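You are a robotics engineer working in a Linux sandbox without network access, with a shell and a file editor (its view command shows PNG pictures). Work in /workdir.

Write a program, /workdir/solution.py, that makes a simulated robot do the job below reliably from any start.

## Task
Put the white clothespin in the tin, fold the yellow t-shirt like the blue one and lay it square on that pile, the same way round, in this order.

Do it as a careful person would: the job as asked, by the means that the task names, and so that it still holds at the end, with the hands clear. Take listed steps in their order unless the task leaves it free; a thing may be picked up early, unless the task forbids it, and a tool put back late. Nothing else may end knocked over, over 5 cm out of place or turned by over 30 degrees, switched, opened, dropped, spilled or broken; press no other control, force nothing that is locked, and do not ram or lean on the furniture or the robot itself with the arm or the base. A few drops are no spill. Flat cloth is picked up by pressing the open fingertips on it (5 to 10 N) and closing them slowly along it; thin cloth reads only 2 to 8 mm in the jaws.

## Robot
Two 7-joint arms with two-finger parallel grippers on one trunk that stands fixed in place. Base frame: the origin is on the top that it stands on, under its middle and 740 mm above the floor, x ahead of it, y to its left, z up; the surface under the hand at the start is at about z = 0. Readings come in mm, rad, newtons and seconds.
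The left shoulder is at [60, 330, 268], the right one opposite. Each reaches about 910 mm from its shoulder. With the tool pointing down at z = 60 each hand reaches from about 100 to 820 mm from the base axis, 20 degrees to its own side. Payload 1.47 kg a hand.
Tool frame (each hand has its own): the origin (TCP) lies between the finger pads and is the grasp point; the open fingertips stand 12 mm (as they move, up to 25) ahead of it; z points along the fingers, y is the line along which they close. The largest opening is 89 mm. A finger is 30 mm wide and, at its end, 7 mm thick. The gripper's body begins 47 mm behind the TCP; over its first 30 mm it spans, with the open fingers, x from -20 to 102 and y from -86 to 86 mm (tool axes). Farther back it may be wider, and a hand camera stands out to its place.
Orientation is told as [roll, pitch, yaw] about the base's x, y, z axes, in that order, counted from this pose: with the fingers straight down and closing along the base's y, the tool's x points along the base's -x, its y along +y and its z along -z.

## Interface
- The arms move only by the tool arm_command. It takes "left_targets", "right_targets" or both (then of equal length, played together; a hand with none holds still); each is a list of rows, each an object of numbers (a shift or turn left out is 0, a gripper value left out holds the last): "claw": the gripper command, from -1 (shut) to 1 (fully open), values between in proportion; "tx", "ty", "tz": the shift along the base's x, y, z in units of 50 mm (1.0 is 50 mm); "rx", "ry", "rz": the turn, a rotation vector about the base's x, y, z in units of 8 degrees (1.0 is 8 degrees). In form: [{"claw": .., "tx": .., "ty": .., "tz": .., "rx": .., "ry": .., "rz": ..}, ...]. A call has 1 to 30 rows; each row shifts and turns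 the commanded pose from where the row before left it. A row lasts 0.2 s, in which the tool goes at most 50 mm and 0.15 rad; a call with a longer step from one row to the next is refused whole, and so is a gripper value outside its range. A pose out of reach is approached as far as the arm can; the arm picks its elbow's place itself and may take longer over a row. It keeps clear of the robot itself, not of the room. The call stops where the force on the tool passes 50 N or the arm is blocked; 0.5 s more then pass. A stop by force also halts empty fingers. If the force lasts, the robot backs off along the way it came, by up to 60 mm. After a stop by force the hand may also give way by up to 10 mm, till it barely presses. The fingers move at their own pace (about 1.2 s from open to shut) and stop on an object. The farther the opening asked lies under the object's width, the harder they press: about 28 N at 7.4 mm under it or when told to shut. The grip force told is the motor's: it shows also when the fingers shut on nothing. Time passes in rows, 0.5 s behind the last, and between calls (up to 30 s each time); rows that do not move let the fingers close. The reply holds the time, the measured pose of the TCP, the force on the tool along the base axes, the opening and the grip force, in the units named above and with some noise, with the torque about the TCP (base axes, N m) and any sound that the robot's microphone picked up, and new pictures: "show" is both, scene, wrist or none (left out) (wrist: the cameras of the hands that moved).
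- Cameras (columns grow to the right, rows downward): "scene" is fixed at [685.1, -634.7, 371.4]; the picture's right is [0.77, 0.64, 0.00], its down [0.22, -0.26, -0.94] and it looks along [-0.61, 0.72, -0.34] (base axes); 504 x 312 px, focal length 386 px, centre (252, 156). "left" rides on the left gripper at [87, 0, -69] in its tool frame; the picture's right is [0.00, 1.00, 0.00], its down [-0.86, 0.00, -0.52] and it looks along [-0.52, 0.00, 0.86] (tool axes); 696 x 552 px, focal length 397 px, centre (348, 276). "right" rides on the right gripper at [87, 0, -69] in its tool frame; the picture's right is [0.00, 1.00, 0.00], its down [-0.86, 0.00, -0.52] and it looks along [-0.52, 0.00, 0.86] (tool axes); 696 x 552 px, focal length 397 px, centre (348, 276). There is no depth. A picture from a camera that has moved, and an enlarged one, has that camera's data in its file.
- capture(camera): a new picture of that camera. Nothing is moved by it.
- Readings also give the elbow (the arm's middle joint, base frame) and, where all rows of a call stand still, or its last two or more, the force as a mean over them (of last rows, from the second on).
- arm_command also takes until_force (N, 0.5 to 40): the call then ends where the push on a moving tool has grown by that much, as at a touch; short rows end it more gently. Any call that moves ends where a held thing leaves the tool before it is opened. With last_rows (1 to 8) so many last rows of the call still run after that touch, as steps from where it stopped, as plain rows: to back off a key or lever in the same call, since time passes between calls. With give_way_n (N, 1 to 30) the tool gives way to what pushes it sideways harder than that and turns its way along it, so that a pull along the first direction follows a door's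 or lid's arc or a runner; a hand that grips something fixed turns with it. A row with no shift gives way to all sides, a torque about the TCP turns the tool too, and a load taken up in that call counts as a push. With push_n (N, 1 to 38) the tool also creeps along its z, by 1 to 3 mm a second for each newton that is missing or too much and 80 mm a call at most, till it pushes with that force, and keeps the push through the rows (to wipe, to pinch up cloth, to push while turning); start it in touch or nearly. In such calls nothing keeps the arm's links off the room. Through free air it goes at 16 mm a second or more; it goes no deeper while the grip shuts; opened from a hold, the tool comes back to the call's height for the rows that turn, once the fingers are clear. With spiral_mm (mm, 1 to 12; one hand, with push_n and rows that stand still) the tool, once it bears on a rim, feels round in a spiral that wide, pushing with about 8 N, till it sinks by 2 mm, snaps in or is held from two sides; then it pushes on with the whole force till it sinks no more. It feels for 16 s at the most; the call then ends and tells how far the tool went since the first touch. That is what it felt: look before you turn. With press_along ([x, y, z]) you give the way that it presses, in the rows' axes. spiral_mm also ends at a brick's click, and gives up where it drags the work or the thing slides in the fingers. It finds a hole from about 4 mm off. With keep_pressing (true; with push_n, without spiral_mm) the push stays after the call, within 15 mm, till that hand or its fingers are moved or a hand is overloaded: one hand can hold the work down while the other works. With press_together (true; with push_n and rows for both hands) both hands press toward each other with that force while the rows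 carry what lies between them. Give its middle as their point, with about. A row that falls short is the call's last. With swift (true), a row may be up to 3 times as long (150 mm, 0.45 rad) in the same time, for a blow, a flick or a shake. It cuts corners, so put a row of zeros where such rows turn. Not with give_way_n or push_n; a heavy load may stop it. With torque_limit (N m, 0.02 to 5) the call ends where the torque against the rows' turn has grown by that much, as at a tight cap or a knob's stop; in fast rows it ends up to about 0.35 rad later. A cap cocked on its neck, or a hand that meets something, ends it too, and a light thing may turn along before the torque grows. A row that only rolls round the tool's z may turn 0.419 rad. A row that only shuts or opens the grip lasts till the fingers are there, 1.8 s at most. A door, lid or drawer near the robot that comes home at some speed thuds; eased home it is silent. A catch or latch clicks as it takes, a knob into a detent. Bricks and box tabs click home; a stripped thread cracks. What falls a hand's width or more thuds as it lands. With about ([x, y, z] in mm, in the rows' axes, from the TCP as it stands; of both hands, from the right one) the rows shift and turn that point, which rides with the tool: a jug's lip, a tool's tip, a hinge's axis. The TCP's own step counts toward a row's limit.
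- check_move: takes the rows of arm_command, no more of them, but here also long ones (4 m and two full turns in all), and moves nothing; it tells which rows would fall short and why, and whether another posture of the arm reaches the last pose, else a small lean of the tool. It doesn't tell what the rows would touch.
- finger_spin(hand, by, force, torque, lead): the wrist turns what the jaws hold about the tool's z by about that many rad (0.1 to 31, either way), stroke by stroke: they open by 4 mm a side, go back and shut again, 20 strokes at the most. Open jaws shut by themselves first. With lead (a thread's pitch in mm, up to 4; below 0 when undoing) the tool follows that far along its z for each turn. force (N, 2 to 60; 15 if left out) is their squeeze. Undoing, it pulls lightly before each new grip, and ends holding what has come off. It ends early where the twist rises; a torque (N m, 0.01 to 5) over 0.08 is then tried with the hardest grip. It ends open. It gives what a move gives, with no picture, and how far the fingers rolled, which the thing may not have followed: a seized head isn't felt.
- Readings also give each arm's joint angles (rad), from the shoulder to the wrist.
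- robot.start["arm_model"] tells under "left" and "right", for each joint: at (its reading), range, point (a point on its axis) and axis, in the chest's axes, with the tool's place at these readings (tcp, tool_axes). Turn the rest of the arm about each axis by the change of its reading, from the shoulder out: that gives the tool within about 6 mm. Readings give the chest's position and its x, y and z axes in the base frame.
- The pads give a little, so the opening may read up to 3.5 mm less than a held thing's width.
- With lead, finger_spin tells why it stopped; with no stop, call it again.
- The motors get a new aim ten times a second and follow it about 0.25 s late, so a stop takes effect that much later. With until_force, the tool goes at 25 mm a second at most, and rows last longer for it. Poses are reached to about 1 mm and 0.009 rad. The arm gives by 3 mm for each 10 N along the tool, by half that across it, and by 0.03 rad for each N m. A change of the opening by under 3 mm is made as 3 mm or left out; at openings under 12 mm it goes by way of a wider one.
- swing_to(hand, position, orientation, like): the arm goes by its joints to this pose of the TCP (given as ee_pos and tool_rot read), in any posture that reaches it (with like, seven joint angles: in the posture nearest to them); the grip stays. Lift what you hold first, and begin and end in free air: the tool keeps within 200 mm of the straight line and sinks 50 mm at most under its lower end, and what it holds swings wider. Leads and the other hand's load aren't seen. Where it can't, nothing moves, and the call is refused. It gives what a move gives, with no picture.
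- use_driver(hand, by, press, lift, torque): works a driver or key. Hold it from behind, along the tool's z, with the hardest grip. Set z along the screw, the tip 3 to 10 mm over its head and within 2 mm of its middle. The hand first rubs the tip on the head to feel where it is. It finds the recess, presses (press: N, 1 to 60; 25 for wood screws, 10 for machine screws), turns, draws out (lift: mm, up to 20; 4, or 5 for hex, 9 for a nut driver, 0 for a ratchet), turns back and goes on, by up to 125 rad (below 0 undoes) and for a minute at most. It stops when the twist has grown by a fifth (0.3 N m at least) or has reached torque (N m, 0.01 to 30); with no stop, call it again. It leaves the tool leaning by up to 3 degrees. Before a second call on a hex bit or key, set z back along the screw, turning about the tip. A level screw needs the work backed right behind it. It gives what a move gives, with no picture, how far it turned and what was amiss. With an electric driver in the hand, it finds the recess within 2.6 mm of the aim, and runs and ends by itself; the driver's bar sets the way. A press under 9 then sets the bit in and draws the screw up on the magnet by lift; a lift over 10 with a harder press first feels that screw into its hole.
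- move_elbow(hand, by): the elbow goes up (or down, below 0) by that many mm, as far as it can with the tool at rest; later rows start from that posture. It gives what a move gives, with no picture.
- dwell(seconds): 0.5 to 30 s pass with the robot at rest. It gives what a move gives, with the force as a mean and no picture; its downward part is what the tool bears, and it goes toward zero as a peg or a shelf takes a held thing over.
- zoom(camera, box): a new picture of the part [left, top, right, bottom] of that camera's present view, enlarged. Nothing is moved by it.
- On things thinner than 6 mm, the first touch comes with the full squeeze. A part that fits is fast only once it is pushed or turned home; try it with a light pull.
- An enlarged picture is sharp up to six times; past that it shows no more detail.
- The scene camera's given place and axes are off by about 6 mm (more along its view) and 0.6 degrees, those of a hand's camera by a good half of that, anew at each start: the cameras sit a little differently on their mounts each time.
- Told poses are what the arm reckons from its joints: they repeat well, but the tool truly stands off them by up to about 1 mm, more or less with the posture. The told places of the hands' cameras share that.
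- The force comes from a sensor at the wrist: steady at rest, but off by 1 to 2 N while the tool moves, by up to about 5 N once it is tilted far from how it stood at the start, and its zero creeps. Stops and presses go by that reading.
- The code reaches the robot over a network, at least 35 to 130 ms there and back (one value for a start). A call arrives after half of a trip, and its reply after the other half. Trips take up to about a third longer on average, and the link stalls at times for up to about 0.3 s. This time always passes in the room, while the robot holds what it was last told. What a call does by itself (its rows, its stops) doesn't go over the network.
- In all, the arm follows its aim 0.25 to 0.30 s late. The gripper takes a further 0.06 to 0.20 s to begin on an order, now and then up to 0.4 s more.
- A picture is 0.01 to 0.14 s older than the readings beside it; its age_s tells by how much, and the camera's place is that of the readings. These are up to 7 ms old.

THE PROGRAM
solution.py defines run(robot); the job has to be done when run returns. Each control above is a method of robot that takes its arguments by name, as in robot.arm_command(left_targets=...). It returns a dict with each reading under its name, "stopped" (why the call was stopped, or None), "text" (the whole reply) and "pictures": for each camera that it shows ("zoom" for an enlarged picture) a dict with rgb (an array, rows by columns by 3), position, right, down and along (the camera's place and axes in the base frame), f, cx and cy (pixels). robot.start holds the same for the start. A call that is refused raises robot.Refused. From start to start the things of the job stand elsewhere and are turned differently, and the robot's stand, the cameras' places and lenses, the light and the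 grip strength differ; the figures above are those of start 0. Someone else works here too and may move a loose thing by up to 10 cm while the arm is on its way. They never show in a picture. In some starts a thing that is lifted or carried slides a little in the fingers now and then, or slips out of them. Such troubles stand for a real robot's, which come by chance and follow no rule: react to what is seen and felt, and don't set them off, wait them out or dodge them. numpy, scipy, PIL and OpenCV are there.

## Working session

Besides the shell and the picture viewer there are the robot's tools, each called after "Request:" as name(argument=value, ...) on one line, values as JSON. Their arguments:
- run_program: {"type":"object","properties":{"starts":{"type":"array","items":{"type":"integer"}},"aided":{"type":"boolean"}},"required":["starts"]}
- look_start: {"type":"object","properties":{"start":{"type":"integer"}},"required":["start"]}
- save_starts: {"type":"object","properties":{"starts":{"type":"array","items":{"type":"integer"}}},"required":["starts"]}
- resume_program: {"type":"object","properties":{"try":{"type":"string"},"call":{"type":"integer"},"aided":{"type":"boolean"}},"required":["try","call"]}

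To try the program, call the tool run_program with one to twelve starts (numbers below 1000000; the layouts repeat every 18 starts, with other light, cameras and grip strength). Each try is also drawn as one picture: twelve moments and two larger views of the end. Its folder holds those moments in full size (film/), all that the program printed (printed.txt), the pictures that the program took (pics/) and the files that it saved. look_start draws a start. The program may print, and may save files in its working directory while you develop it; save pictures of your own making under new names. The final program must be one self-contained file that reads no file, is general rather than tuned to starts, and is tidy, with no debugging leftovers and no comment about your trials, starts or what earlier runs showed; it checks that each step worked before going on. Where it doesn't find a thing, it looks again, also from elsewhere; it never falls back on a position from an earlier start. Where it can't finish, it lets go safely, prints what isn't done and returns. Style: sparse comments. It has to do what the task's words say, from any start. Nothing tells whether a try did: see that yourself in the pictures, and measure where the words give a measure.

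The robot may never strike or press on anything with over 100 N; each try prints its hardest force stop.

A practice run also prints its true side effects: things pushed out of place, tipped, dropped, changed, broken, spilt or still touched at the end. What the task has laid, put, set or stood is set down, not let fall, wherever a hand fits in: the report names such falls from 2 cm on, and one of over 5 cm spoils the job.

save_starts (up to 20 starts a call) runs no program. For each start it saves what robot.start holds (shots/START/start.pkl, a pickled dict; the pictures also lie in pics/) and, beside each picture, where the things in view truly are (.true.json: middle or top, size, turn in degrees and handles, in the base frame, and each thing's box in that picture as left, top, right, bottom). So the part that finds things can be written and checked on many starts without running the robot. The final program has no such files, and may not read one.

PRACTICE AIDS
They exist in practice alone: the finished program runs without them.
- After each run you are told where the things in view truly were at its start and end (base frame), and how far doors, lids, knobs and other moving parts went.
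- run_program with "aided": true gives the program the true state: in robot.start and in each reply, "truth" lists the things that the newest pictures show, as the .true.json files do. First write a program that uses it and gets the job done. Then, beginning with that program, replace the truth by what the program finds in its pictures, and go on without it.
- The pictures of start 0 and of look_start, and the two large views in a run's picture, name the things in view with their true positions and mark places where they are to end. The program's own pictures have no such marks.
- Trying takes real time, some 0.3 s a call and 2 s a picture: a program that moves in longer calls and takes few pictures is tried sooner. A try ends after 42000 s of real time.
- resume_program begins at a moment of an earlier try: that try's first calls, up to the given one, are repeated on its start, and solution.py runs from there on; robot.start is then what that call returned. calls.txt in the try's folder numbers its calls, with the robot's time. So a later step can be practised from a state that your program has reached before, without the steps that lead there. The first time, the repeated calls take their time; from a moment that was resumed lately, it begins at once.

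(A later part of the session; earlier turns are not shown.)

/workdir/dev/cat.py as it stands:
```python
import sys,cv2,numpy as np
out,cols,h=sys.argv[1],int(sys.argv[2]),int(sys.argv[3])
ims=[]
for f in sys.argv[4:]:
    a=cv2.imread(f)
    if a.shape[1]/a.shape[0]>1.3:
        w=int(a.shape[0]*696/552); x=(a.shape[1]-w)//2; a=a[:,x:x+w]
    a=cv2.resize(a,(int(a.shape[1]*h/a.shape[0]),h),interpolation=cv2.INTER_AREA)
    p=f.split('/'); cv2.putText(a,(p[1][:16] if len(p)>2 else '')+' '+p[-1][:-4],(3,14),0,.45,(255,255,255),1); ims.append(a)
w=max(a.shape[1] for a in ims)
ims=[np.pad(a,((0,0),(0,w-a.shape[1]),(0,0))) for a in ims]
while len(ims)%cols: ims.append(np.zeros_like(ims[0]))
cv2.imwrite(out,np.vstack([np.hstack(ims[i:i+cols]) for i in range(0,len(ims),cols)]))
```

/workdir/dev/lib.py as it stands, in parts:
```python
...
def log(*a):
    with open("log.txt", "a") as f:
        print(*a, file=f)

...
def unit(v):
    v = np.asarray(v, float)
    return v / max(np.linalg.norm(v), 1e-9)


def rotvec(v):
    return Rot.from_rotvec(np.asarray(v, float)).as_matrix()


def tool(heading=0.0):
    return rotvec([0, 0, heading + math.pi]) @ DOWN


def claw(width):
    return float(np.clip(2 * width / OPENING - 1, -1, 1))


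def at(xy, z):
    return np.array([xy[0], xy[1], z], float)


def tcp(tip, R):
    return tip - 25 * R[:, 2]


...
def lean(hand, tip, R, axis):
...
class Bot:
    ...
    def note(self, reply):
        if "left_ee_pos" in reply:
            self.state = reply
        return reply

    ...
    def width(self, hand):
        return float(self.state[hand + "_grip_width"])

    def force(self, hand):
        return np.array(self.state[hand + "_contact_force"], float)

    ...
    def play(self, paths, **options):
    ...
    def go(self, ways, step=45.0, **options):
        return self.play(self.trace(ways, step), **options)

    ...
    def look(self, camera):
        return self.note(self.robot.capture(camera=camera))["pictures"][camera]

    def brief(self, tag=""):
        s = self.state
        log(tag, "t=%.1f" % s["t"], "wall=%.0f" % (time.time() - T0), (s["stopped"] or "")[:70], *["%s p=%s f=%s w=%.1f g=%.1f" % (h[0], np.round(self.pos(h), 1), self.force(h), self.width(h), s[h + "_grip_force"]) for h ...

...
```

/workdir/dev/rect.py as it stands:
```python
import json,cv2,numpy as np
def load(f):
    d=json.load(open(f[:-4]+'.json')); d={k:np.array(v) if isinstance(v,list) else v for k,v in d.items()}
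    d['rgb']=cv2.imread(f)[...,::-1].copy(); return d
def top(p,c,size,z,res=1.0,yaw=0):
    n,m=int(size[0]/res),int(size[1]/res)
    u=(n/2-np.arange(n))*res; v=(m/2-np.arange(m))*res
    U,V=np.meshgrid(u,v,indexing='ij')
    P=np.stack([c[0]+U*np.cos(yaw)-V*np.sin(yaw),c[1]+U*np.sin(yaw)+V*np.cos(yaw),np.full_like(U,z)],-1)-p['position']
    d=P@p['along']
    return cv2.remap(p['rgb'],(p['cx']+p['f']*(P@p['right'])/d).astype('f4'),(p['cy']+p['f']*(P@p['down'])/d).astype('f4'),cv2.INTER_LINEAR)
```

View /workdir/out/a.png

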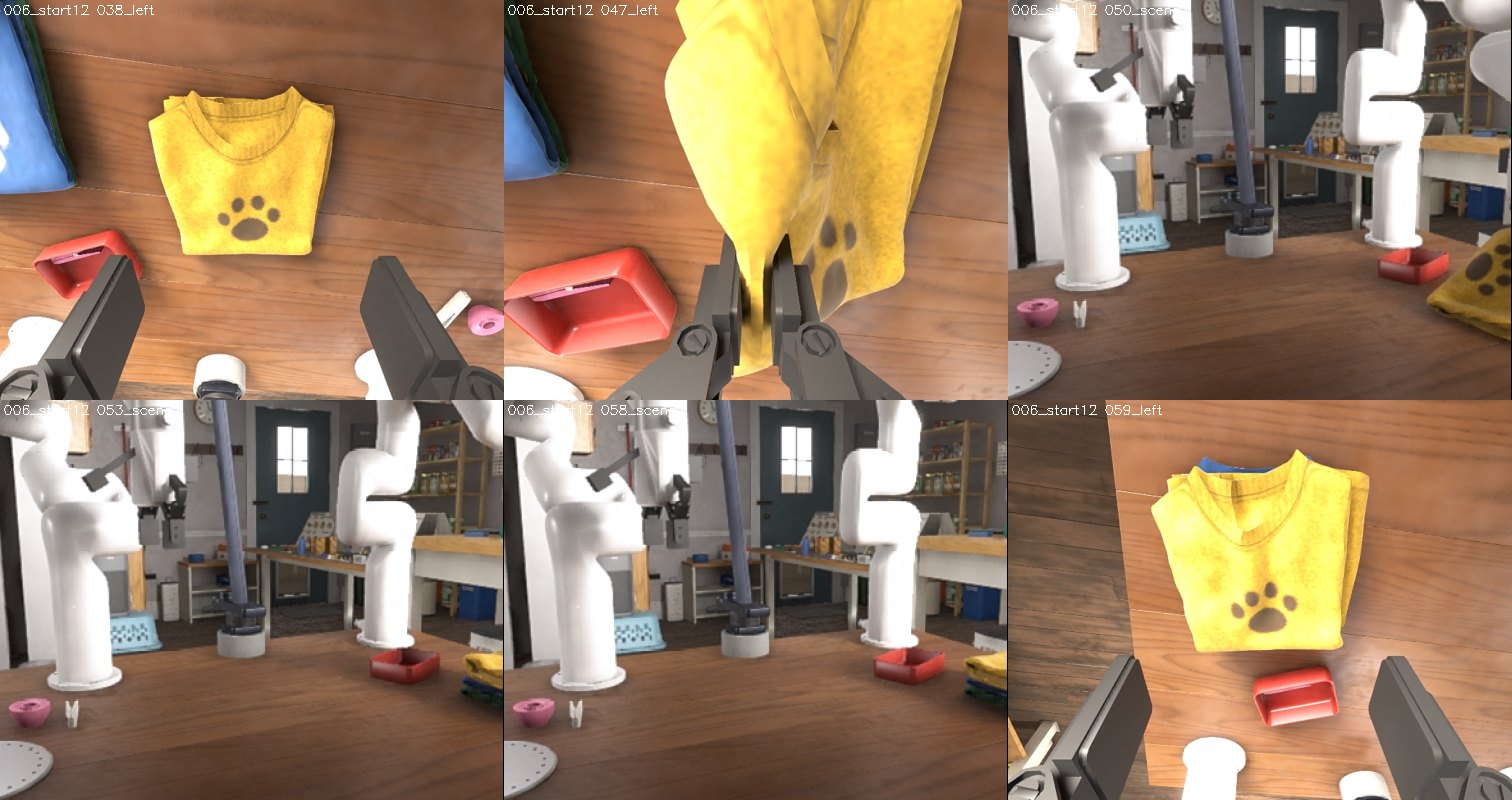

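```bash
cd /workdir; cat dev/v6.py; sed -n 24,32p runs/006_start4/calls.txt; ls runs/006_start4/pics | grep png | tr '\n' ' '; cat runs/006_start4/pics/000_left.json; python3 -c "
import pickle; s=pickle.load(open('shots/0/start.pkl','rb')); print(s.keys()); print({k:(v.shape if hasattr(v,'shape') else v) for k,v in s['pictures']['left'].items()}); print(s['arm_model'])"; cat shots/0/pics/000_scene.true.json | head -c 2500
```

```text
import sys,glob,re,ast; sys.path.insert(0,'dev')
from rect import *
T=[[],[]]
for n in [0,1,2,3,4,5,6,7,8,9,12,13]:
    d=f'runs/006_start{n}'; L=sorted(glob.glob(d+'/pics/*_left.png')); lg=open(d+'/log.txt').read().split('\n')
    Y=[ast.literal_eval(l[5:]) for l in lg if l.startswith('   Y')]
    P=ast.literal_eval(lg[0]); pile=ast.literal_eval(lg[-2])
    sh=[re.findall(r'w=([\d.]+)',l) for l in lg if l.startswith('shut')]
    print(n,{k:P[k] for k in ['Vn','Vf','hv','hw','toe','hf','kind','td','tw','lift','roll']},sh[2],sh[3][0],'top',Y[3]['top_z'],Y[4]['top_z'],lg[-4].split()[2])
    a=top(load(L[3]),Y[3]['centre'],(300,290),15,1.2,.12); b=top(load(L[-1]),pile['centre'],(300,290),55,1.2,np.radians(pile['yaw']+90))
    for im,t in zip((a,b),T):
        h,w=im.shape[:2]; cv2.rectangle(im,(int(w/2-79),int(h/2-95)),(int(w/2+79),int(h/2+95)),(255,0,255),1); cv2.putText(im,str(n),(3,18),0,.6,(255,255,255),2); t.append(im)
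cv2.imwrite('out/a.png',np.vstack([np.hstack(T[0][:6]),np.hstack(T[1][:6]),np.hstack(T[0][6:]),np.hstack(T[1][6:])])[...,::-1])
24 55.0 s arm_command
25 58.2 s arm_command
26 58.3 s capture
27 58.3 s capture
28 59.8 s arm_command
29 60.8 s arm_command
30 62.0 s arm_command
31 63.2 s arm_command
32 67.0 s arm_command
000_left.png 000_right.png 000_scene.png 012_left.png 023_left.png 035_scene.png 036_left.png 043_left.png 045_scene.png 046_left.png 047_right.png 049_scene.png 050_left.png 055_scene.png 056_left.png {"position": [354.8, 136.7, 307.8], "right": [0.0013, 1.0, -0.0004], "down": [0.8568, -0.0009, 0.5158], "along": [0.5158, -0.001, -0.8568], "f": 397.3, "cx": 348.0, "cy": 276.0, "age_s": 0.037}dict_keys(['stopped', 'text', 't', 'left_ee_pos', 'left_tool_rot', 'left_contact_force', 'left_wrist_torque', 'left_grip_width', 'left_grip_force', 'left_joint angles', 'left_elbow', 'right_ee_pos', 'right_tool_rot', 'right_contact_force', 'right_wrist_torque', 'right_grip_width', 'right_grip_force', 'right_joint angles', 'right_elbow', 'chest position', 'chest axes', 'pictures', 'arm_model'])
{'position': (3,), 'right': (3,), 'down': (3,), 'along': (3,), 'f': 397.3, 'cx': 348.0, 'cy': 276.0, 'age_s': 0.073, 'rgb': (552, 696, 3)}
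{'left': {'at': [1.07076, -0.47368, -0.41731, 2.17747, -0.1878, 1.40534, -2.4117], 'range': [[-3.05433, 3.05433], [-2.02458, 2.05949], [-3.05433, 3.05433], [-0.05236, 3.15905], [-3.05433, 3.05433], [-1.65806, 3.10669], [-3.05433, 3.05433]], 'point': [[60.0, 330.0, 0.0], [60.0, 330.0, 0.0], [-4.1, 447.3, 260.8], [35.1, 420.0, 282.7], [306.6, 198.1, 301.3], [306.6, 198.1, 301.3], [363.4, 147.6, 204.3]], 'axis': [[0.0, 0.0, -1.0], [0.8776, 0.4795, 0.0], [0.2187, -0.4003, -0.8899], [0.6294, 0.7548, -0.1849], [-0.7373, 0.6551, 0.1649], [0.6641, 0.7476, -0.0007], [0.0006, 0.0004, 1.0]], 'slides': [False, False, False, False, False, False, False], 'tcp': [363.3, 147.6, 54.5], 'tool_axes': [[-1.0, -0.0036, 0.0006], [-0.0036, 1.0, -0.0004], [-0.0006, -0.0004, -1.0]]}, 'right': {'at': [1.37759, -0.59132, -0.7922, 2.10574, -0.40998, 1.48475, -2.42513], 'range': [[-3.05433, 3.05433], [-2.02458, 2.05949], [-3.05433, 3.05433], [-0.05236, 3.15905], [-3.05433, 3.05433], [-1.65806, 3.10669], [-3.05433, 3.05433]], 'point': [[60.0, -330.0, 0.0], [60.0, -330.0, 0.0], [28.6, -490.3, 243.3], [71.2, -467.4, 263.8], [353.6, -262.9, 305.1], [353.6, -262.9, 305.1], [411.0, -213.1, 208.0]], 'axis': [[0.0, 0.0, 1.0], [-0.9814, 0.1921, 0.0], [-0.1071, -0.5471, 0.8302], [-0.5757, 0.7149, 0.3969], [0.752, 0.6535, -0.0864], [-0.656, 0.7548, -0.0003], [-0.0002, -0.0005, -1.0]], 'slides': [False, False, False, False, False, False, False], 'tcp': [410.9, -213.2, 58.2], 'tool_axes': [[-1.0, 0.001, 0.0002], [0.001, 1.0, -0.0005], [-0.0002, -0.0005, -1.0]]}}
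{"time_s": 0.0, "things": [{"name": "white clothespin", "centre": [358.0, -301.0, 8.0], "size": [76.0, 17.0, 16.0], "yaw": 19.0, "tilt": 0, "foot_top_z": [0.0, 16.0], "box": [206, 265, 257, 291]}, {"name": "yellow t-shirt", "centre": [416.0, -39.0, 2.0], "corners": [[206.0, -233.0, 2.0], [561.0, -276.0, 3.0], [499.0, 225.0, 3.0], [166.0, 98.0, 2.0]], "top_z": 8.0, "own_corners": [[166.0, 98.0, 2.0], [206.0, -233.0, 2.0], [561.0, -276.0, 3.0], [499.0, 225.0, 3.0]], "lies_open": 1.0, "neck": [617.0, -15.0, 2.0], "box": [196, 169, 489, 312]}, {"name": "pink clothespin", "centre": [246.0, 260.0, 12.0], "size": [76.0, 17.0, 16.0], "yaw": -72.0, "tilt": 0, "foot_top_z": [4.0, 20.0], "box": [340, 149, 349, 157]}, {"name": "red tin", "centre": [224.0, 244.0, 18.0], "size": [125.0, 85.0, 35.0], "yaw": -75.0, "tilt": 0, "foot_top_z": [0.0, 35.0], "box": [313, 140, 354, 169]}, {"name": "folded blue t-shirt", "centre": [467.0, 365.0, 31.0], "size": [189.0, 229.0, 21.0], "yaw": -95.0, "tilt": 0, "foot_top_z": [21.0, 42.0], "box": [390, 139, 501, 181]}, {"name": "spout cup", "centre": [235.0, -378.0, 14.0], "size": [54.0, 54.0, 28.0], "yaw": -90.0, "tilt": 0, "foot_top_z": [0.0, 28.0], "box": [115, 247, 154, 280]}, {"name": "folded green t-shirt", "centre": [465.0, 364.0, 10.0], "size": [189.0, 229.0, 21.0], "yaw": -98.0, "tilt": 0, "foot_top_z": [-2.0, 22.0], "box": [388, 158, 497, 188]}, {"name": "drinking disc", "centre": [375.0, -443.0, 11.0], "size": [168.0, 168.0, 22.0], "yaw": -90.0, "tilt": 0, "foot_top_z": [0.0, 22.0], "box": [118, 296, 216, 312]}, {"name": "pump cover", "centre": [220.0, -452.0, 15.0], "size": [32.0, 32.0, 29.0], "yaw": -90.0, "tilt": 0, "foot_top_z": [0.0, 29.0], "box": [70, 274, 97, 302]}]}
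```

```bash
cd /workdir; cat > dev/vis.py <<'EOF'


class Frame:
    """A place and heading on the table: u runs along the heading, v to its left."""

    def __init__(self, origin, heading):
        self.origin = np.array(origin[:2], float)
        self.heading = float(heading)
        self.ahead = np.array([math.cos(heading), math.sin(heading)])
        self.left = np.array([-self.ahead[1], self.ahead[0]])

    def __call__(self, u, v):
        return self.origin + self.ahead * u + self.left * v

    def local(self, xy):
        d = np.asarray(xy)[..., :2] - self.origin
        return np.stack([d @ self.ahead, d @ self.left], -1)

    def moved(self, u, v, turn=0.0):
        return Frame(self(u, v), self.heading + turn)


def on_plane(pic, pixels, z):
    px = np.asarray(pixels, float).reshape(-1, 2)
    rays = (np.outer((px[:, 0] - pic["cx"]) / pic["f"], pic["right"])
            + np.outer((px[:, 1] - pic["cy"]) / pic["f"], pic["down"]) + pic["along"])
    reach = (z - pic["position"][2]) / np.minimum(rays[:, 2], -1e-3)
    return (pic["position"] + rays * reach[:, None])[:, :2]


def hsv(pic):
    return cv2.cvtColor(cv2.GaussianBlur(pic["rgb"].astype(np.float32) / 255, (0, 0), 1.0), cv2.COLOR_RGB2HSV).transpose(2, 0, 1)


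def yellow_mask(pic):
    h, s, v = hsv(pic)
    return (h > 33) & (h < 70) & (s > 0.42) & (v > 0.22)


def blue_mask(pic):
    h, s, v = hsv(pic)
    return (h > 195) & (h < 245) & (s > 0.33) & (v > 0.2)


def outlines(mask, least=60):
    mask = cv2.morphologyEx(mask.astype(np.uint8), cv2.MORPH_OPEN, np.ones((3, 3), np.uint8))
    found, _ = cv2.findContours(mask, cv2.RETR_EXTERNAL, cv2.CHAIN_APPROX_NONE)
    return sorted((c[:, 0].astype(float) for c in found if cv2.contourArea(c) >= least), key=lambda c: -area(c))


def area(points):
    return cv2.contourArea(points.astype(np.float32))


def spans(points, axis, places):
    """The lowest and highest crossing of an outline with lines across the given axis."""
    p, q = points, np.roll(points, -1, 0)
    out = np.full((len(places), 2), np.nan)
    for i, s in enumerate(places):
        k = (p[:, axis] <= s) != (q[:, axis] <= s)
        if k.any():
            t = (s - p[k, axis]) / (q[k, axis] - p[k, axis])
            w = p[k, 1 - axis] + t * (q[k, 1 - axis] - p[k, 1 - axis])
            out[i] = w.min(), w.max()
    return out


def slope(x, y):
    i, j = np.triu_indices(len(x), len(x) // 3)
    return float(np.nanmedian((y[j] - y[i]) / (x[j] - x[i])))


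def oblong(outline, heading):
    """Frame in the middle of the near edge of a roughly oblong outline, with its length and width."""
    frame = Frame(outline.mean(0), heading)
    for _ in range(3):
        uv = frame.local(outline)
        low, high = uv.min(0), uv.max(0)
        us = low[0] + (high[0] - low[0]) * np.linspace(0.12, 0.8, 24)
        vs = low[1] + (high[1] - low[1]) * np.linspace(0.2, 0.8, 24)
        sides, ends = spans(uv, 0, us), spans(uv, 1, vs)
        right, left = np.nanmedian(sides, 0)
        near, far = np.nanmedian(ends[:, 0]), np.nanmax(ends[:, 1])
        turn = (slope(us, sides[:, 0]) + slope(us, sides[:, 1]) - slope(vs, ends[:, 0])) / 3
        frame = frame.moved(near, (left + right) / 2, math.atan(turn))
    return frame, far - near, left - right
EOF
cat > dev/t1.py <<'EOF'
exec(open('dev/lib.py').read()); exec(open('dev/vis.py').read())
import sys,glob,ast; sys.path.insert(0,'dev')
from rect import load
for n in [0,1,2,3,4,5,6,7,8,9,12,13]:
    d=f'runs/006_start{n}'; L=sorted(glob.glob(d+'/pics/*_left.png'))
    p=load(L[3]); o=on_plane(p,outlines(yellow_mask(p))[0],16)
    f,l,w=oblong(o,0.1); print(n,f.origin.round(),round(f.heading,3),round(l),round(w), np.ptp(f.local(o),axis=0).round())
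EOF
python3 dev/t1.py
```

```text
0 [350. -17.] 0.139 228 194 [231. 213.]
1 [303. -22.] 0.02 228 196 [231. 207.]
2 [373. 134.] 0.169 223 209 [227. 241.]
3 [365. 130.] 0.137 227 210 [229. 232.]
4 [350. -16.] 0.114 229 180 [230. 195.]
5 [373. 133.] 0.113 218 196 [221. 212.]
6 [339. -16.] 0.089 222 186 [224. 203.]
7 [296. -19.] 0.126 227 202 [232. 214.]
8 [352.   8.] 0.101 235 204 [239. 212.]
9 [348. -19.] 0.14 233 196 [235. 209.]
12 [329. -16.] 0.141 224 197 [229. 205.]
13 [355.  -4.] 0.171 223 199 [225. 209.]
```

```bash
cd /workdir; cat > dev/e5.py <<'EOF'


def view_pose(target, heading, pitch=0.35, distance=340, row=200):
    R = rotvec(np.array([math.sin(heading), -math.cos(heading), 0]) * pitch) @ tool(heading)
    sight = R @ unit(np.array([-0.516, 0, 0.857]) + (276 - row) / 397 * np.array([0.857, 0, 0.516]))
    return target - sight * distance - R @ [87, 0, -69], R


def variant():
    import json, fcntl
    with open('/workdir/dev/queue.json', 'r+') as f:
        fcntl.flock(f, fcntl.LOCK_EX)
        q = json.load(f); f.seek(0); f.truncate(); json.dump(q[1:], f)
    return q[0]


def truth(b):
    for t in b.state.get('truth', []):
        if 'shirt' in t['name']:
            log('   T', t)


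def run(robot):
    P = dict(kind='side', u=108, tin=42, tout=10, still=1., roll=0., L=90, rw=70, rstill=1., zend=56, f=9, droll=0., step=25, over=6)
    P.update(variant()); log(P)
    b = Bot(robot)
    h = 'left'
    pile = Frame((480, 376), math.radians(5))
    b.go({h: [(*view_pose(at((460, -5), 20), 0.12), 89)]})
    pic = b.look(h)
    o = on_plane(pic, outlines(yellow_mask(pic))[0], 16)
    F, length, width = oblong(o, 0.1)
    log(F.origin, F.heading, length, width)
    G = pile.moved(-length / 2, 0)
    w0 = P['tin'] + P['tout']
    side = P['kind'] == 'side'
    if side:
        e = spans(F.local(o), 0, [P['u']])[0, 1]
        base = np.array([P['u'], e]); out = np.array([0, 1.]); off = 0
    else:
        base = np.zeros(2); out = np.array([-1., 0]); off = math.pi / 2
    def pose(fr, s, z, w=None, roll=0.):
        o3 = at(fr(*out) - fr.origin, 0)
        R = rotvec(np.cross([0, 0, 1], o3) * roll) @ tool(fr.heading + off)
        tip = at(fr(*(base + out * s)), z)
        R = lean(h, tip, R, np.cross([0, 0, 1], o3) if not side else at(fr.ahead, 0))
        return tcp(tip, R), R, w
    s0 = P['tout'] - w0 / 2
    b.go({h: [pose(F, s0, 90, w0, P['roll']), pose(F, s0, 13, w0, P['roll'])]}); b.brief('over')
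    for k in range(5):
        b.note(robot.arm_command(left_targets=[{}] * 3, push_n=P['f'])); b.brief('push')
        if b.force(h)[2] > 3:
            break
    d = -(F(*out) - F.origin) * (P['still'] - .5) * (w0 - 11)
    n = 5
    b.note(robot.arm_command(left_targets=[dict(claw=claw(w), tx=d[0] / n / 50, ty=d[1] / n / 50) for w in np.linspace(w0, 11, n + 1)[1:]] + [dict(claw=-1)], push_n=P['f'])); b.brief('shut')
    s1 = s0 - (P['still'] - .5) * (w0 - 11)
    b.look(h)
    L = P['L']
    if side:
        b.go({h: [pose(F, s1, 22, 0, P['roll']), pose(F, s1 + 15, L, 0, P['droll'])]}, step=20); b.brief('lifted')
        b.go({h: [pose(G, s1 - 230, L, 0, P['droll']), pose(G, s1 - 120, L, 0, P['droll'])]}, step=P['step']); b.brief('edge')
        b.look('scene'); b.look(h)
        b.go({h: [pose(G, s1 - 45, L, 0, P['droll']), pose(G, s1 + P['over'], P['zend'], 0, P['roll'])]}, step=20); b.brief('laid')
    else:
        b.go({h: [pose(F, s1, 22, 0), pose(F, s1 - 80, 170, 0), pose(F, s1 - 170, L, 0)]}, step=25); b.brief('lifted')
        b.look('scene'); b.look(h)
        b.go({h: [pose(G, s1 - 190, L, 0)]}, step=P['step']); b.brief('edge')
        b.look('scene'); b.look(h)
        b.go({h: [pose(G, s1 - 150, 240, 0), pose(G, s1 - 50, 140, 0), pose(G, s1 + P['over'], P['zend'], 0)]}, step=20); b.brief('laid')
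    b.look('scene'); b.look(h)
    s2 = s1 + P['over']
    s3 = s2 + (P['rstill'] - .5) * (P['rw'] - 11)
    b.play({h: [pose(G, s2 + (s3 - s2) * k, P['zend'], 11 + (P['rw'] - 11) * k, P['roll']) for k in np.linspace(0, 1, 6)[1:]]}); b.brief('open')
    b.go({h: [pose(G, s3, 120, P['rw'], P['roll'])]}, step=20)
    b.go({h: [(*view_pose(at(pile.origin, 55), pile.heading), 89)]})
    b.look('scene'); b.look(h); truth(b); b.brief('end')
EOF
cat dev/lib.py dev/vis.py dev/e5.py > solution.py
echo '[{}, {"kind":"edge","L":300,"still":0.5,"rstill":0.5,"tout":12}]' > dev/queue.json
```

```text
(no output)
```

Request:
resume_program(try="006_start4", call=27, aided=true)

```text
start 4: the program ran to its end; ended at 77 s after 18 calls; force stops 0; side effects: none; picture: runs/007_start4/film.png
truly, at the start (base frame, mm): white clothespin middle [226.0, -291.0, 8.0], turned 0.0 degrees; tin top [223.0, 279.0, 4.0], turned -112.0 degrees; yellow t-shirt middle [416.0, -39.0, 2.0], its own corners (two of the hem, then the upper outer ends) [[166.0, 98.0, 2.0], [206.0, -233.0, 2.0], [561.0, -276.0, 3.0], [499.0, 225.0, 3.0]], the middle of its top edge [617.0, -15.0, 2.0], 100% lying open; folded blue t-shirt middle [480.0, 376.0, 31.0], turned -85.0 degrees; pink clothespin middle [250.0, 278.0, 12.0], turned -109.0 degrees; folded green t-shirt middle [480.0, 382.0, 10.0], turned -87.0 degrees; red tin middle [223.0, 279.0, 18.0], turned -112.0 degrees; spout cup middle [235.0, -378.0, 14.0], turned -90.0 degrees; drinking disc middle [375.0, -443.0, 11.0], turned -90.0 degrees; pump cover middle [220.0, -452.0, 15.0], turned -90.0 degrees
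truly, at the end (base frame, mm): white clothespin middle [226.0, -291.0, 8.0], turned 0.0 degrees; tin top [223.0, 279.0, 4.0], turned -112.0 degrees; yellow t-shirt middle [467.0, 362.0, 51.0], its own corners (two of the hem, then the upper outer ends) [[567.0, 402.0, 51.0], [574.0, 317.0, 49.0], [516.0, 315.0, 52.0], [513.0, 355.0, 47.0]], the middle of its top edge [572.0, 378.0, 49.0], 26% lying open; folded blue t-shirt middle [477.0, 405.0, 31.0], turned -86.0 degrees; spout cup middle [235.0, -378.0, 14.0], turned -90.0 degrees; folded green t-shirt middle [480.0, 385.0, 10.0], turned -87.0 degrees; pump cover middle [220.0, -452.0, 15.0], turned -90.0 degrees; drinking disc middle [375.0, -443.0, 11.0], turned -90.0 degrees; pink clothespin middle [250.0, 278.0, 12.0], turned -109.0 degrees; red tin middle [223.0, 279.0, 18.0], turned -112.0 degrees; pump motor middle [225.0, -515.0, 11.0], turned -90.0 degrees
```

```bash
cd /workdir; ls runs; cat runs/007*/log.txt | cut -c1-330
```

```text
002_start2
003_start9
004_start3
004_start7
004_start9
005_start13
005_start16
005_start2
005_start3
005_start4
005_start8
005_start9
006_start0
006_start1
006_start12
006_start13
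006_start2
006_start3
006_start4
006_start5
006_start6
006_start7
006_start8
006_start9
007_start4
{'kind': 'side', 'u': 108, 'tin': 42, 'tout': 10, 'still': 1.0, 'roll': 0.0, 'L': 90, 'rw': 70, 'rstill': 1.0, 'zend': 56, 'f': 9, 'droll': 0.0, 'step': 25, 'over': 6}
[350.90444515 -15.15838854] 0.1062432949987005 230.0612468784495 180.7650840449025
over t=61.9 wall=1546  l p=[450.9  71.1  37.5] f=[ 0.3 -0.4  0.1] w=52.0 g=0.1 r p=[ 276.5 -232.6  260.8] f=[-0.1  0.4  0.1] w=88.8 g=0.0
push t=63.0 wall=1582  l p=[451.1  69.6  29.7] f=[-0.6 -0.3  4.6] w=52.4 g=0.2 r p=[ 276.4 -232.6  260.8] f=[-0.1  0.2  0. ] w=88.8 g=0.1
shut t=65.0 wall=1660  l p=[454.2  50.3  32.2] f=[-0.7  2.2  9.7] w=5.2 g=16.9 r p=[ 276.4 -232.6  260.9] f=[-0.2  0.4  0.1] w=88.8 g=0.1
lifted t=66.7 wall=1719  l p=[449.3  65.  110.3] f=[ 0.2 -0.3 -0.2] w=4.4 g=28.3 r p=[ 276.5 -232.6  260.8] f=[-0.2  0.2 -0.1] w=88.8 g=0.1
edge t=69.7 wall=1819  l p=[478.4 309.5 115.2] f=[ 0.  -0.6 -0.2] w=4.4 g=27.9 r p=[ 276.5 -232.5  260.8] f=[-0.2  0.3  0.1] w=88.8 g=0.0
laid t=72.1 wall=1916  l p=[467.8 435.   81.3] f=[ 0.  -1.8  1.2] w=4.4 g=28.3 r p=[ 276.5 -232.6  260.8] f=[-0.2  0.2  0.1] w=88.8 g=0.0
open t=73.8 wall=1975  l p=[465.3 465.6  81. ] f=[ 0.2 -0.4  0. ] w=69.6 g=0.1 r p=[ 276.5 -232.6  260.8] f=[-0.2  0.4 -0.1] w=88.8 g=0.0
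   T {'name': 'yellow t-shirt', 'centre': [467.0, 362.0, 51.0], 'corners': [[381.0, 270.0, 61.0], [568.0, 276.0, 16.0], [548.0, 474.0, 47.0], [362.0, 440.0, 52.0]], 'top_z': 76.0, 'own_corners': [[567.0, 402.0, 51.0], [574.0, 317.0, 49.0], [516.0, 315.0, 52.0], [513.0, 355.0, 47.0]], 'lies_open': 0.26, 'neck': [572.0, 378.0, 49.
   T {'name': 'folded blue t-shirt', 'centre': [477.0, 405.0, 31.0], 'size': [189.0, 229.0, 21.0], 'yaw': -86.0, 'tilt': 0, 'foot_top_z': [21.0, 42.0]}
   T {'name': 'folded green t-shirt', 'centre': [480.0, 385.0, 10.0], 'size': [189.0, 229.0, 21.0], 'yaw': -87.0, 'tilt': 0, 'foot_top_z': [-2.0, 22.0]}
end t=76.9 wall=1997  l p=[422.3 370.7 299.3] f=[-0.5 -0.3  0. ] w=88.8 g=0.1 r p=[ 276.5 -232.6  260.8] f=[-0.3  0.3 -0.2] w=88.8 g=0.1
```

```bash
cd /workdir; cat dev/queue.json; echo; ls runs/007_start4/pics | grep png | tr '\n' ' '; python3 dev/cat.py out/a.png 4 300 $(ls runs/007_start4/pics/*.png | tail -8)
```

```text
[{"kind": "edge", "L": 300, "still": 0.5, "rstill": 0.5, "tout": 12}]
037_left.png 039_left.png 044_left.png 047_scene.png 048_left.png 050_scene.png 051_left.png 055_scene.png 056_left.png 
```

View /workdir/out/a.png

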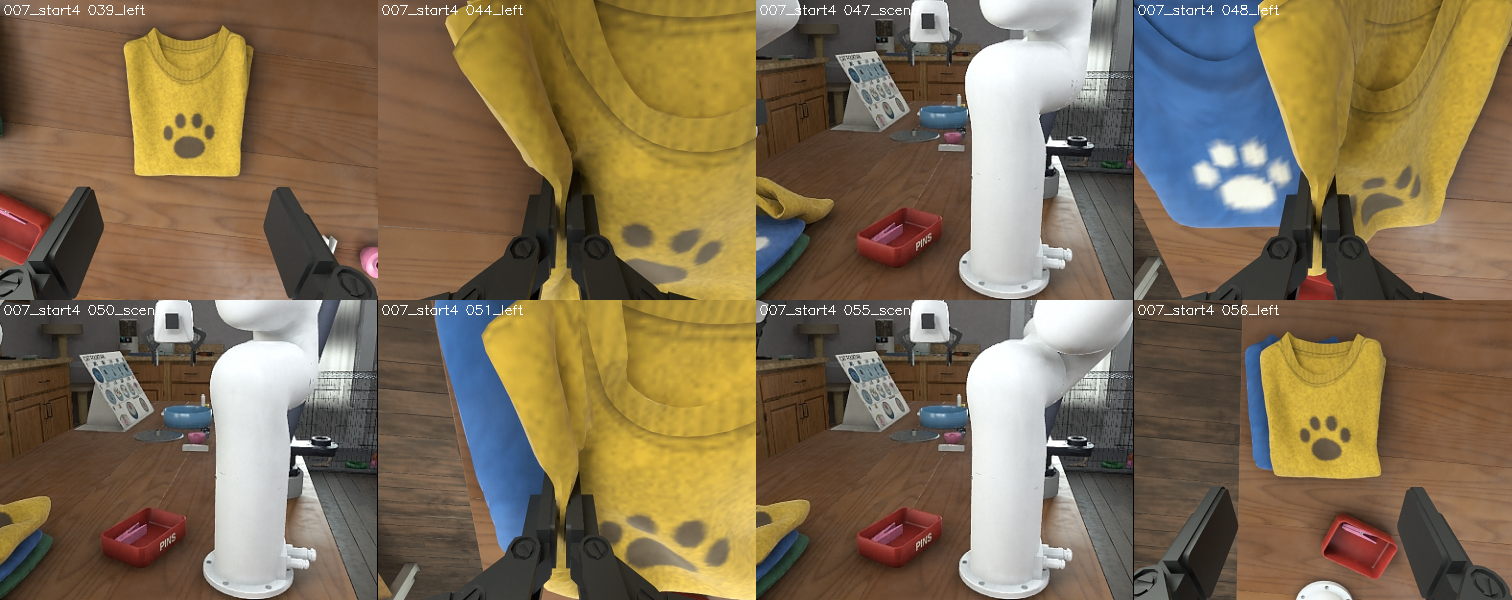

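```bash
cd /workdir; sed -i "s/step=25, over=6)/step=25, over=6, run=45)/; s/pose(G, s1 - 45, L, 0, P\['droll'\])/pose(G, s1 - P['run'], L, 0, P['droll'])/" dev/e5.py; cat dev/lib.py dev/vis.py dev/e5.py > solution.py
echo '[{"kind":"edge","L":300,"still":0.5,"rstill":0.5,"tout":12,"zend":60}, {"roll":0.18,"tout":12,"L":115,"zend":62,"run":30}]' > dev/queue.json
cat > dev/fin.py <<'EOF'
exec(open('dev/lib.py').read()); exec(open('dev/vis.py').read())
import sys,glob,ast,re; sys.path.insert(0,'dev')
from rect import load, top
ims=[]
for d in sys.argv[1:]:
    d=glob.glob('runs/'+d+'*')[0]; lg=open(d+'/log.txt').read().split('\n')
    T={t['name'].split()[-2]:t for t in (ast.literal_eval(l[5:]) for l in lg if l.startswith('   T'))}
    B=T['blue']; G=Frame(B['centre'],np.radians(B['yaw']+90))
    p=load(sorted(glob.glob(d+'/pics/*_left.png'))[-1])
    im=top(p,G.origin,(330,300),58,1.0,G.heading); h,w=im.shape[:2]
    cv2.rectangle(im,(int(w/2-94.5),int(h/2-114.5)),(int(w/2+94.5),int(h/2+114.5)),(255,0,255),1); cv2.putText(im,d[5:],(3,18),0,.5,(255,255,255),1); ims.append(im)
    Y=T['yellow']
    print(d,'w',[re.findall(r'w=([\d.]+)',l)[0] for l in lg if l.startswith(('shut','laid'))],'blue',B['centre'][:2],B['yaw'],'top',Y['top_z'],'corners',[(*G.local(np.array(c)).round().astype(int).tolist(),int(c[2])) for c in Y['corners']],'c',G.local(np.array(Y['centre'])).round(), 'wall',re.findall(r'wall=(\d+)',lg[-2]))
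while len(ims)>5 and len(ims)%5: ims.append(ims[0]*0)
cv2.imwrite('out/a.png',np.vstack([np.hstack(ims[i:i+5]) for i in range(0,len(ims),5)])[...,::-1])
EOF
```

```text
(no output)
```

Request:
resume_program(try="006_start4", call=27, aided=true)

```text
start 4: the program ran to its end; ended at 88 s after 20 calls; force stops 0; side effects: none; picture: runs/008_start4/film.png
truly, at the start (base frame, mm): white clothespin middle [226.0, -291.0, 8.0], turned 0.0 degrees; tin top [223.0, 279.0, 4.0], turned -112.0 degrees; yellow t-shirt middle [416.0, -39.0, 2.0], its own corners (two of the hem, then the upper outer ends) [[166.0, 98.0, 2.0], [206.0, -233.0, 2.0], [561.0, -276.0, 3.0], [499.0, 225.0, 3.0]], the middle of its top edge [617.0, -15.0, 2.0], 100% lying open; folded blue t-shirt middle [480.0, 376.0, 31.0], turned -85.0 degrees; pink clothespin middle [250.0, 278.0, 12.0], turned -109.0 degrees; folded green t-shirt middle [480.0, 382.0, 10.0], turned -87.0 degrees; red tin middle [223.0, 279.0, 18.0], turned -112.0 degrees; spout cup middle [235.0, -378.0, 14.0], turned -90.0 degrees; drinking disc middle [375.0, -443.0, 11.0], turned -90.0 degrees; pump cover middle [220.0, -452.0, 15.0], turned -90.0 degrees
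truly, at the end (base frame, mm): white clothespin middle [226.0, -291.0, 8.0], turned 0.0 degrees; tin top [223.0, 279.0, 4.0], turned -112.0 degrees; yellow t-shirt middle [441.0, 373.0, 57.0], its own corners (two of the hem, then the upper outer ends) [[549.0, 416.0, 46.0], [522.0, 364.0, 52.0], [477.0, 340.0, 50.0], [485.0, 381.0, 53.0]], the middle of its top edge [543.0, 367.0, 45.0], 25% lying open; folded blue t-shirt middle [480.0, 376.0, 31.0], turned -85.0 degrees; spout cup middle [235.0, -378.0, 14.0], turned -90.0 degrees; folded green t-shirt middle [480.0, 382.0, 10.0], turned -87.0 degrees; pump cover middle [220.0, -452.0, 15.0], turned -90.0 degrees; drinking disc middle [375.0, -443.0, 11.0], turned -90.0 degrees; pink clothespin middle [250.0, 278.0, 12.0], turned -109.0 degrees; red tin middle [223.0, 279.0, 18.0], turned -112.0 degrees; pump motor middle [225.0, -515.0, 11.0], turned -90.0 degrees
```

Request:
resume_program(try="006_start4", call=27, aided=true)

```text
start 4: the program ran to its end; ended at 79 s after 19 calls; force stops 0; side effects: none; picture: runs/009_start4/film.png
truly, at the start (base frame, mm): white clothespin middle [226.0, -291.0, 8.0], turned 0.0 degrees; tin top [223.0, 279.0, 4.0], turned -112.0 degrees; yellow t-shirt middle [416.0, -39.0, 2.0], its own corners (two of the hem, then the upper outer ends) [[166.0, 98.0, 2.0], [206.0, -233.0, 2.0], [561.0, -276.0, 3.0], [499.0, 225.0, 3.0]], the middle of its top edge [617.0, -15.0, 2.0], 100% lying open; folded blue t-shirt middle [480.0, 376.0, 31.0], turned -85.0 degrees; pink clothespin middle [250.0, 278.0, 12.0], turned -109.0 degrees; folded green t-shirt middle [480.0, 382.0, 10.0], turned -87.0 degrees; red tin middle [223.0, 279.0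, 18.0], turned -112.0 degrees; spout cup middle [235.0, -378.0, 14.0], turned -90.0 degrees; drinking disc middle [375.0, -443.0, 11.0], turned -90.0 degrees; pump cover middle [220.0, -452.0, 15.0], turned -90.0 degrees
truly, at the end (base frame, mm): white clothespin middle [226.0, -291.0, 8.0], turned 0.0 degrees; tin top [223.0, 279.0, 4.0], turned -112.0 degrees; yellow t-shirt middle [469.0, 369.0, 55.0], its own corners (two of the hem, then the upper outer ends) [[568.0, 426.0, 49.0], [578.0, 333.0, 48.0], [519.0, 323.0, 51.0], [515.0, 370.0, 47.0]], the middle of its top edge [571.0, 388.0, 44.0], 27% lying open; folded blue t-shirt middle [479.0, 376.0, 31.0], turned -85.0 degrees; spout cup middle [235.0, -378.0, 14.0], turned -90.0 degrees; folded green t-shirt middle [480.0, 382.0, 10.0], turned -87.0 degrees; pump cover middle [220.0, -452.0, 15.0], turned -90.0 degrees; drinking disc middle [375.0, -443.0, 11.0], turned -90.0 degrees; pink clothespin middle [250.0, 278.0, 12.0], turned -109.0 degrees; red tin middle [223.0, 279.0, 18.0], turned -112.0 degrees; pump motor middle [225.0, -515.0, 11.0], turned -90.0 degrees
```

```bash
cd /workdir; python3 dev/fin.py 007 008 009
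```

```text
runs/007_start4 w ['5.2', '4.4'] blue [477.0, 405.0] -86.0 top 76.0 corners [(-105, -128, 61), (82, -135, 16), (76, 64, 47), (-112, 43, 52)] c [-13. -42.] wall ['1997']
runs/008_start4 w ['4.8', '4.8'] blue [480.0, 376.0] -85.0 top 86.0 corners [(-140, -71, 50), (63, -93, 56), (65, 84, 58), (-133, 79, 58)] c [-39.   0.] wall ['593']
runs/009_start4 w ['7.2', '6.8'] blue [479.0, 376.0] -85.0 top 78.0 corners [(-107, -93, 57), (84, -111, 44), (75, 100, 62), (-110, 82, 51)] c [-11.  -6.] wall ['755']
```

View /workdir/out/a.png

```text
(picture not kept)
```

```bash
cd /workdir; cut -c1-150 runs/009_start4/log.txt; python3 -c "
import cv2; a=cv2.imread('runs/009_start4/film.png'); print(a.shape); h=a.shape[0]; cv2.imwrite('out/b.png',a[int(h*0.55):])"; python3 dev/cat.py out/a.png 4 300 $(ls runs/009_start4/pics/*.png | tail -7 | head -4)
```

```text
{'kind': 'side', 'u': 108, 'tin': 42, 'tout': 12, 'still': 1.0, 'roll': 0.18, 'L': 115, 'rw': 70, 'rstill': 1.0, 'zend': 62, 'f': 9, 'droll': 0.0, 'st
[350.79183925 -14.83044126] 0.10598164990027928 229.8421387616684 180.44504343790018
over t=62.0 wall=43  l p=[450.8  76.7  37. ] f=[ 0.4 -0.8  0.5] w=54.0 g=0.0 r p=[ 276.4 -232.8  260.7] f=[-0.3  0.3  0. ] w=88.8 g=0.0
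push t=63.3 wall=118  l p=[451.   74.5  27.4] f=[ 0.2 -0.4  2. ] w=54.0 g=0.5 r p=[ 276.4 -232.7  260.7] f=[-0.2  0.2  0. ] w=88.8 g=0.0
push t=64.5 wall=169  l p=[450.8  74.2  26.9] f=[-2.2  1.3  8.8] w=54.5 g=1.6 r p=[ 276.3 -232.7  260.7] f=[-0.2  0.   0. ] w=88.8 g=0.0
shut t=66.7 wall=244  l p=[454.2  52.   30.5] f=[-0.2  1.1  9. ] w=7.2 g=20.4 r p=[ 276.3 -232.7  260.8] f=[-0.3  0.1 -0.1] w=88.8 g=0.1
lifted t=68.8 wall=350  l p=[450.3  66.9 136.3] f=[ 0.1 -0.4 -0.3] w=6.8 g=20.2 r p=[ 276.4 -232.7  260.7] f=[-0.2  0.1 -0.1] w=88.8 g=0.0
edge t=71.6 wall=460  l p=[478.4 308.8 139.1] f=[ 0.2 -0.5 -0.4] w=6.8 g=19.4 r p=[ 276.4 -232.7  260.7] f=[-0.1  0.2 -0.2] w=88.8 g=0.1
laid t=74.2 wall=629  l p=[467.4 439.9  86.9] f=[ 0.7 -1.2  0.1] w=6.8 g=19.8 r p=[ 276.4 -232.7  260.8] f=[-0.2  0.  -0.1] w=88.8 g=0.0
open t=75.9 wall=736  l p=[464.8 469.5  86.6] f=[ 0.6 -0.5  0.3] w=70.0 g=0.0 r p=[ 276.4 -232.7  260.7] f=[-0.2  0.3  0. ] w=88.8 g=0.1
   T {'name': 'yellow t-shirt', 'centre': [469.0, 369.0, 55.0], 'corners': [[381.0, 274.0, 57.0], [572.0, 273.0, 44.0], [545.0, 482.0, 62.0], [362.0, 
   T {'name': 'folded blue t-shirt', 'centre': [479.0, 376.0, 31.0], 'size': [189.0, 229.0, 21.0], 'yaw': -85.0, 'tilt': 0, 'foot_top_z': [21.0, 42.0]
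   T {'name': 'folded green t-shirt', 'centre': [480.0, 382.0, 10.0], 'size': [189.0, 229.0, 21.0], 'yaw': -87.0, 'tilt': 0, 'foot_top_z': [-2.0, 22.0
end t=78.8 wall=755  l p=[422.1 371.2 300.4] f=[-0.5 -0.1 -0.1] w=88.8 g=0.0 r p=[ 276.4 -232.7  260.7] f=[-0.2  0.2 -0.2] w=88.8 g=0.1
(1000, 1280, 3)
```

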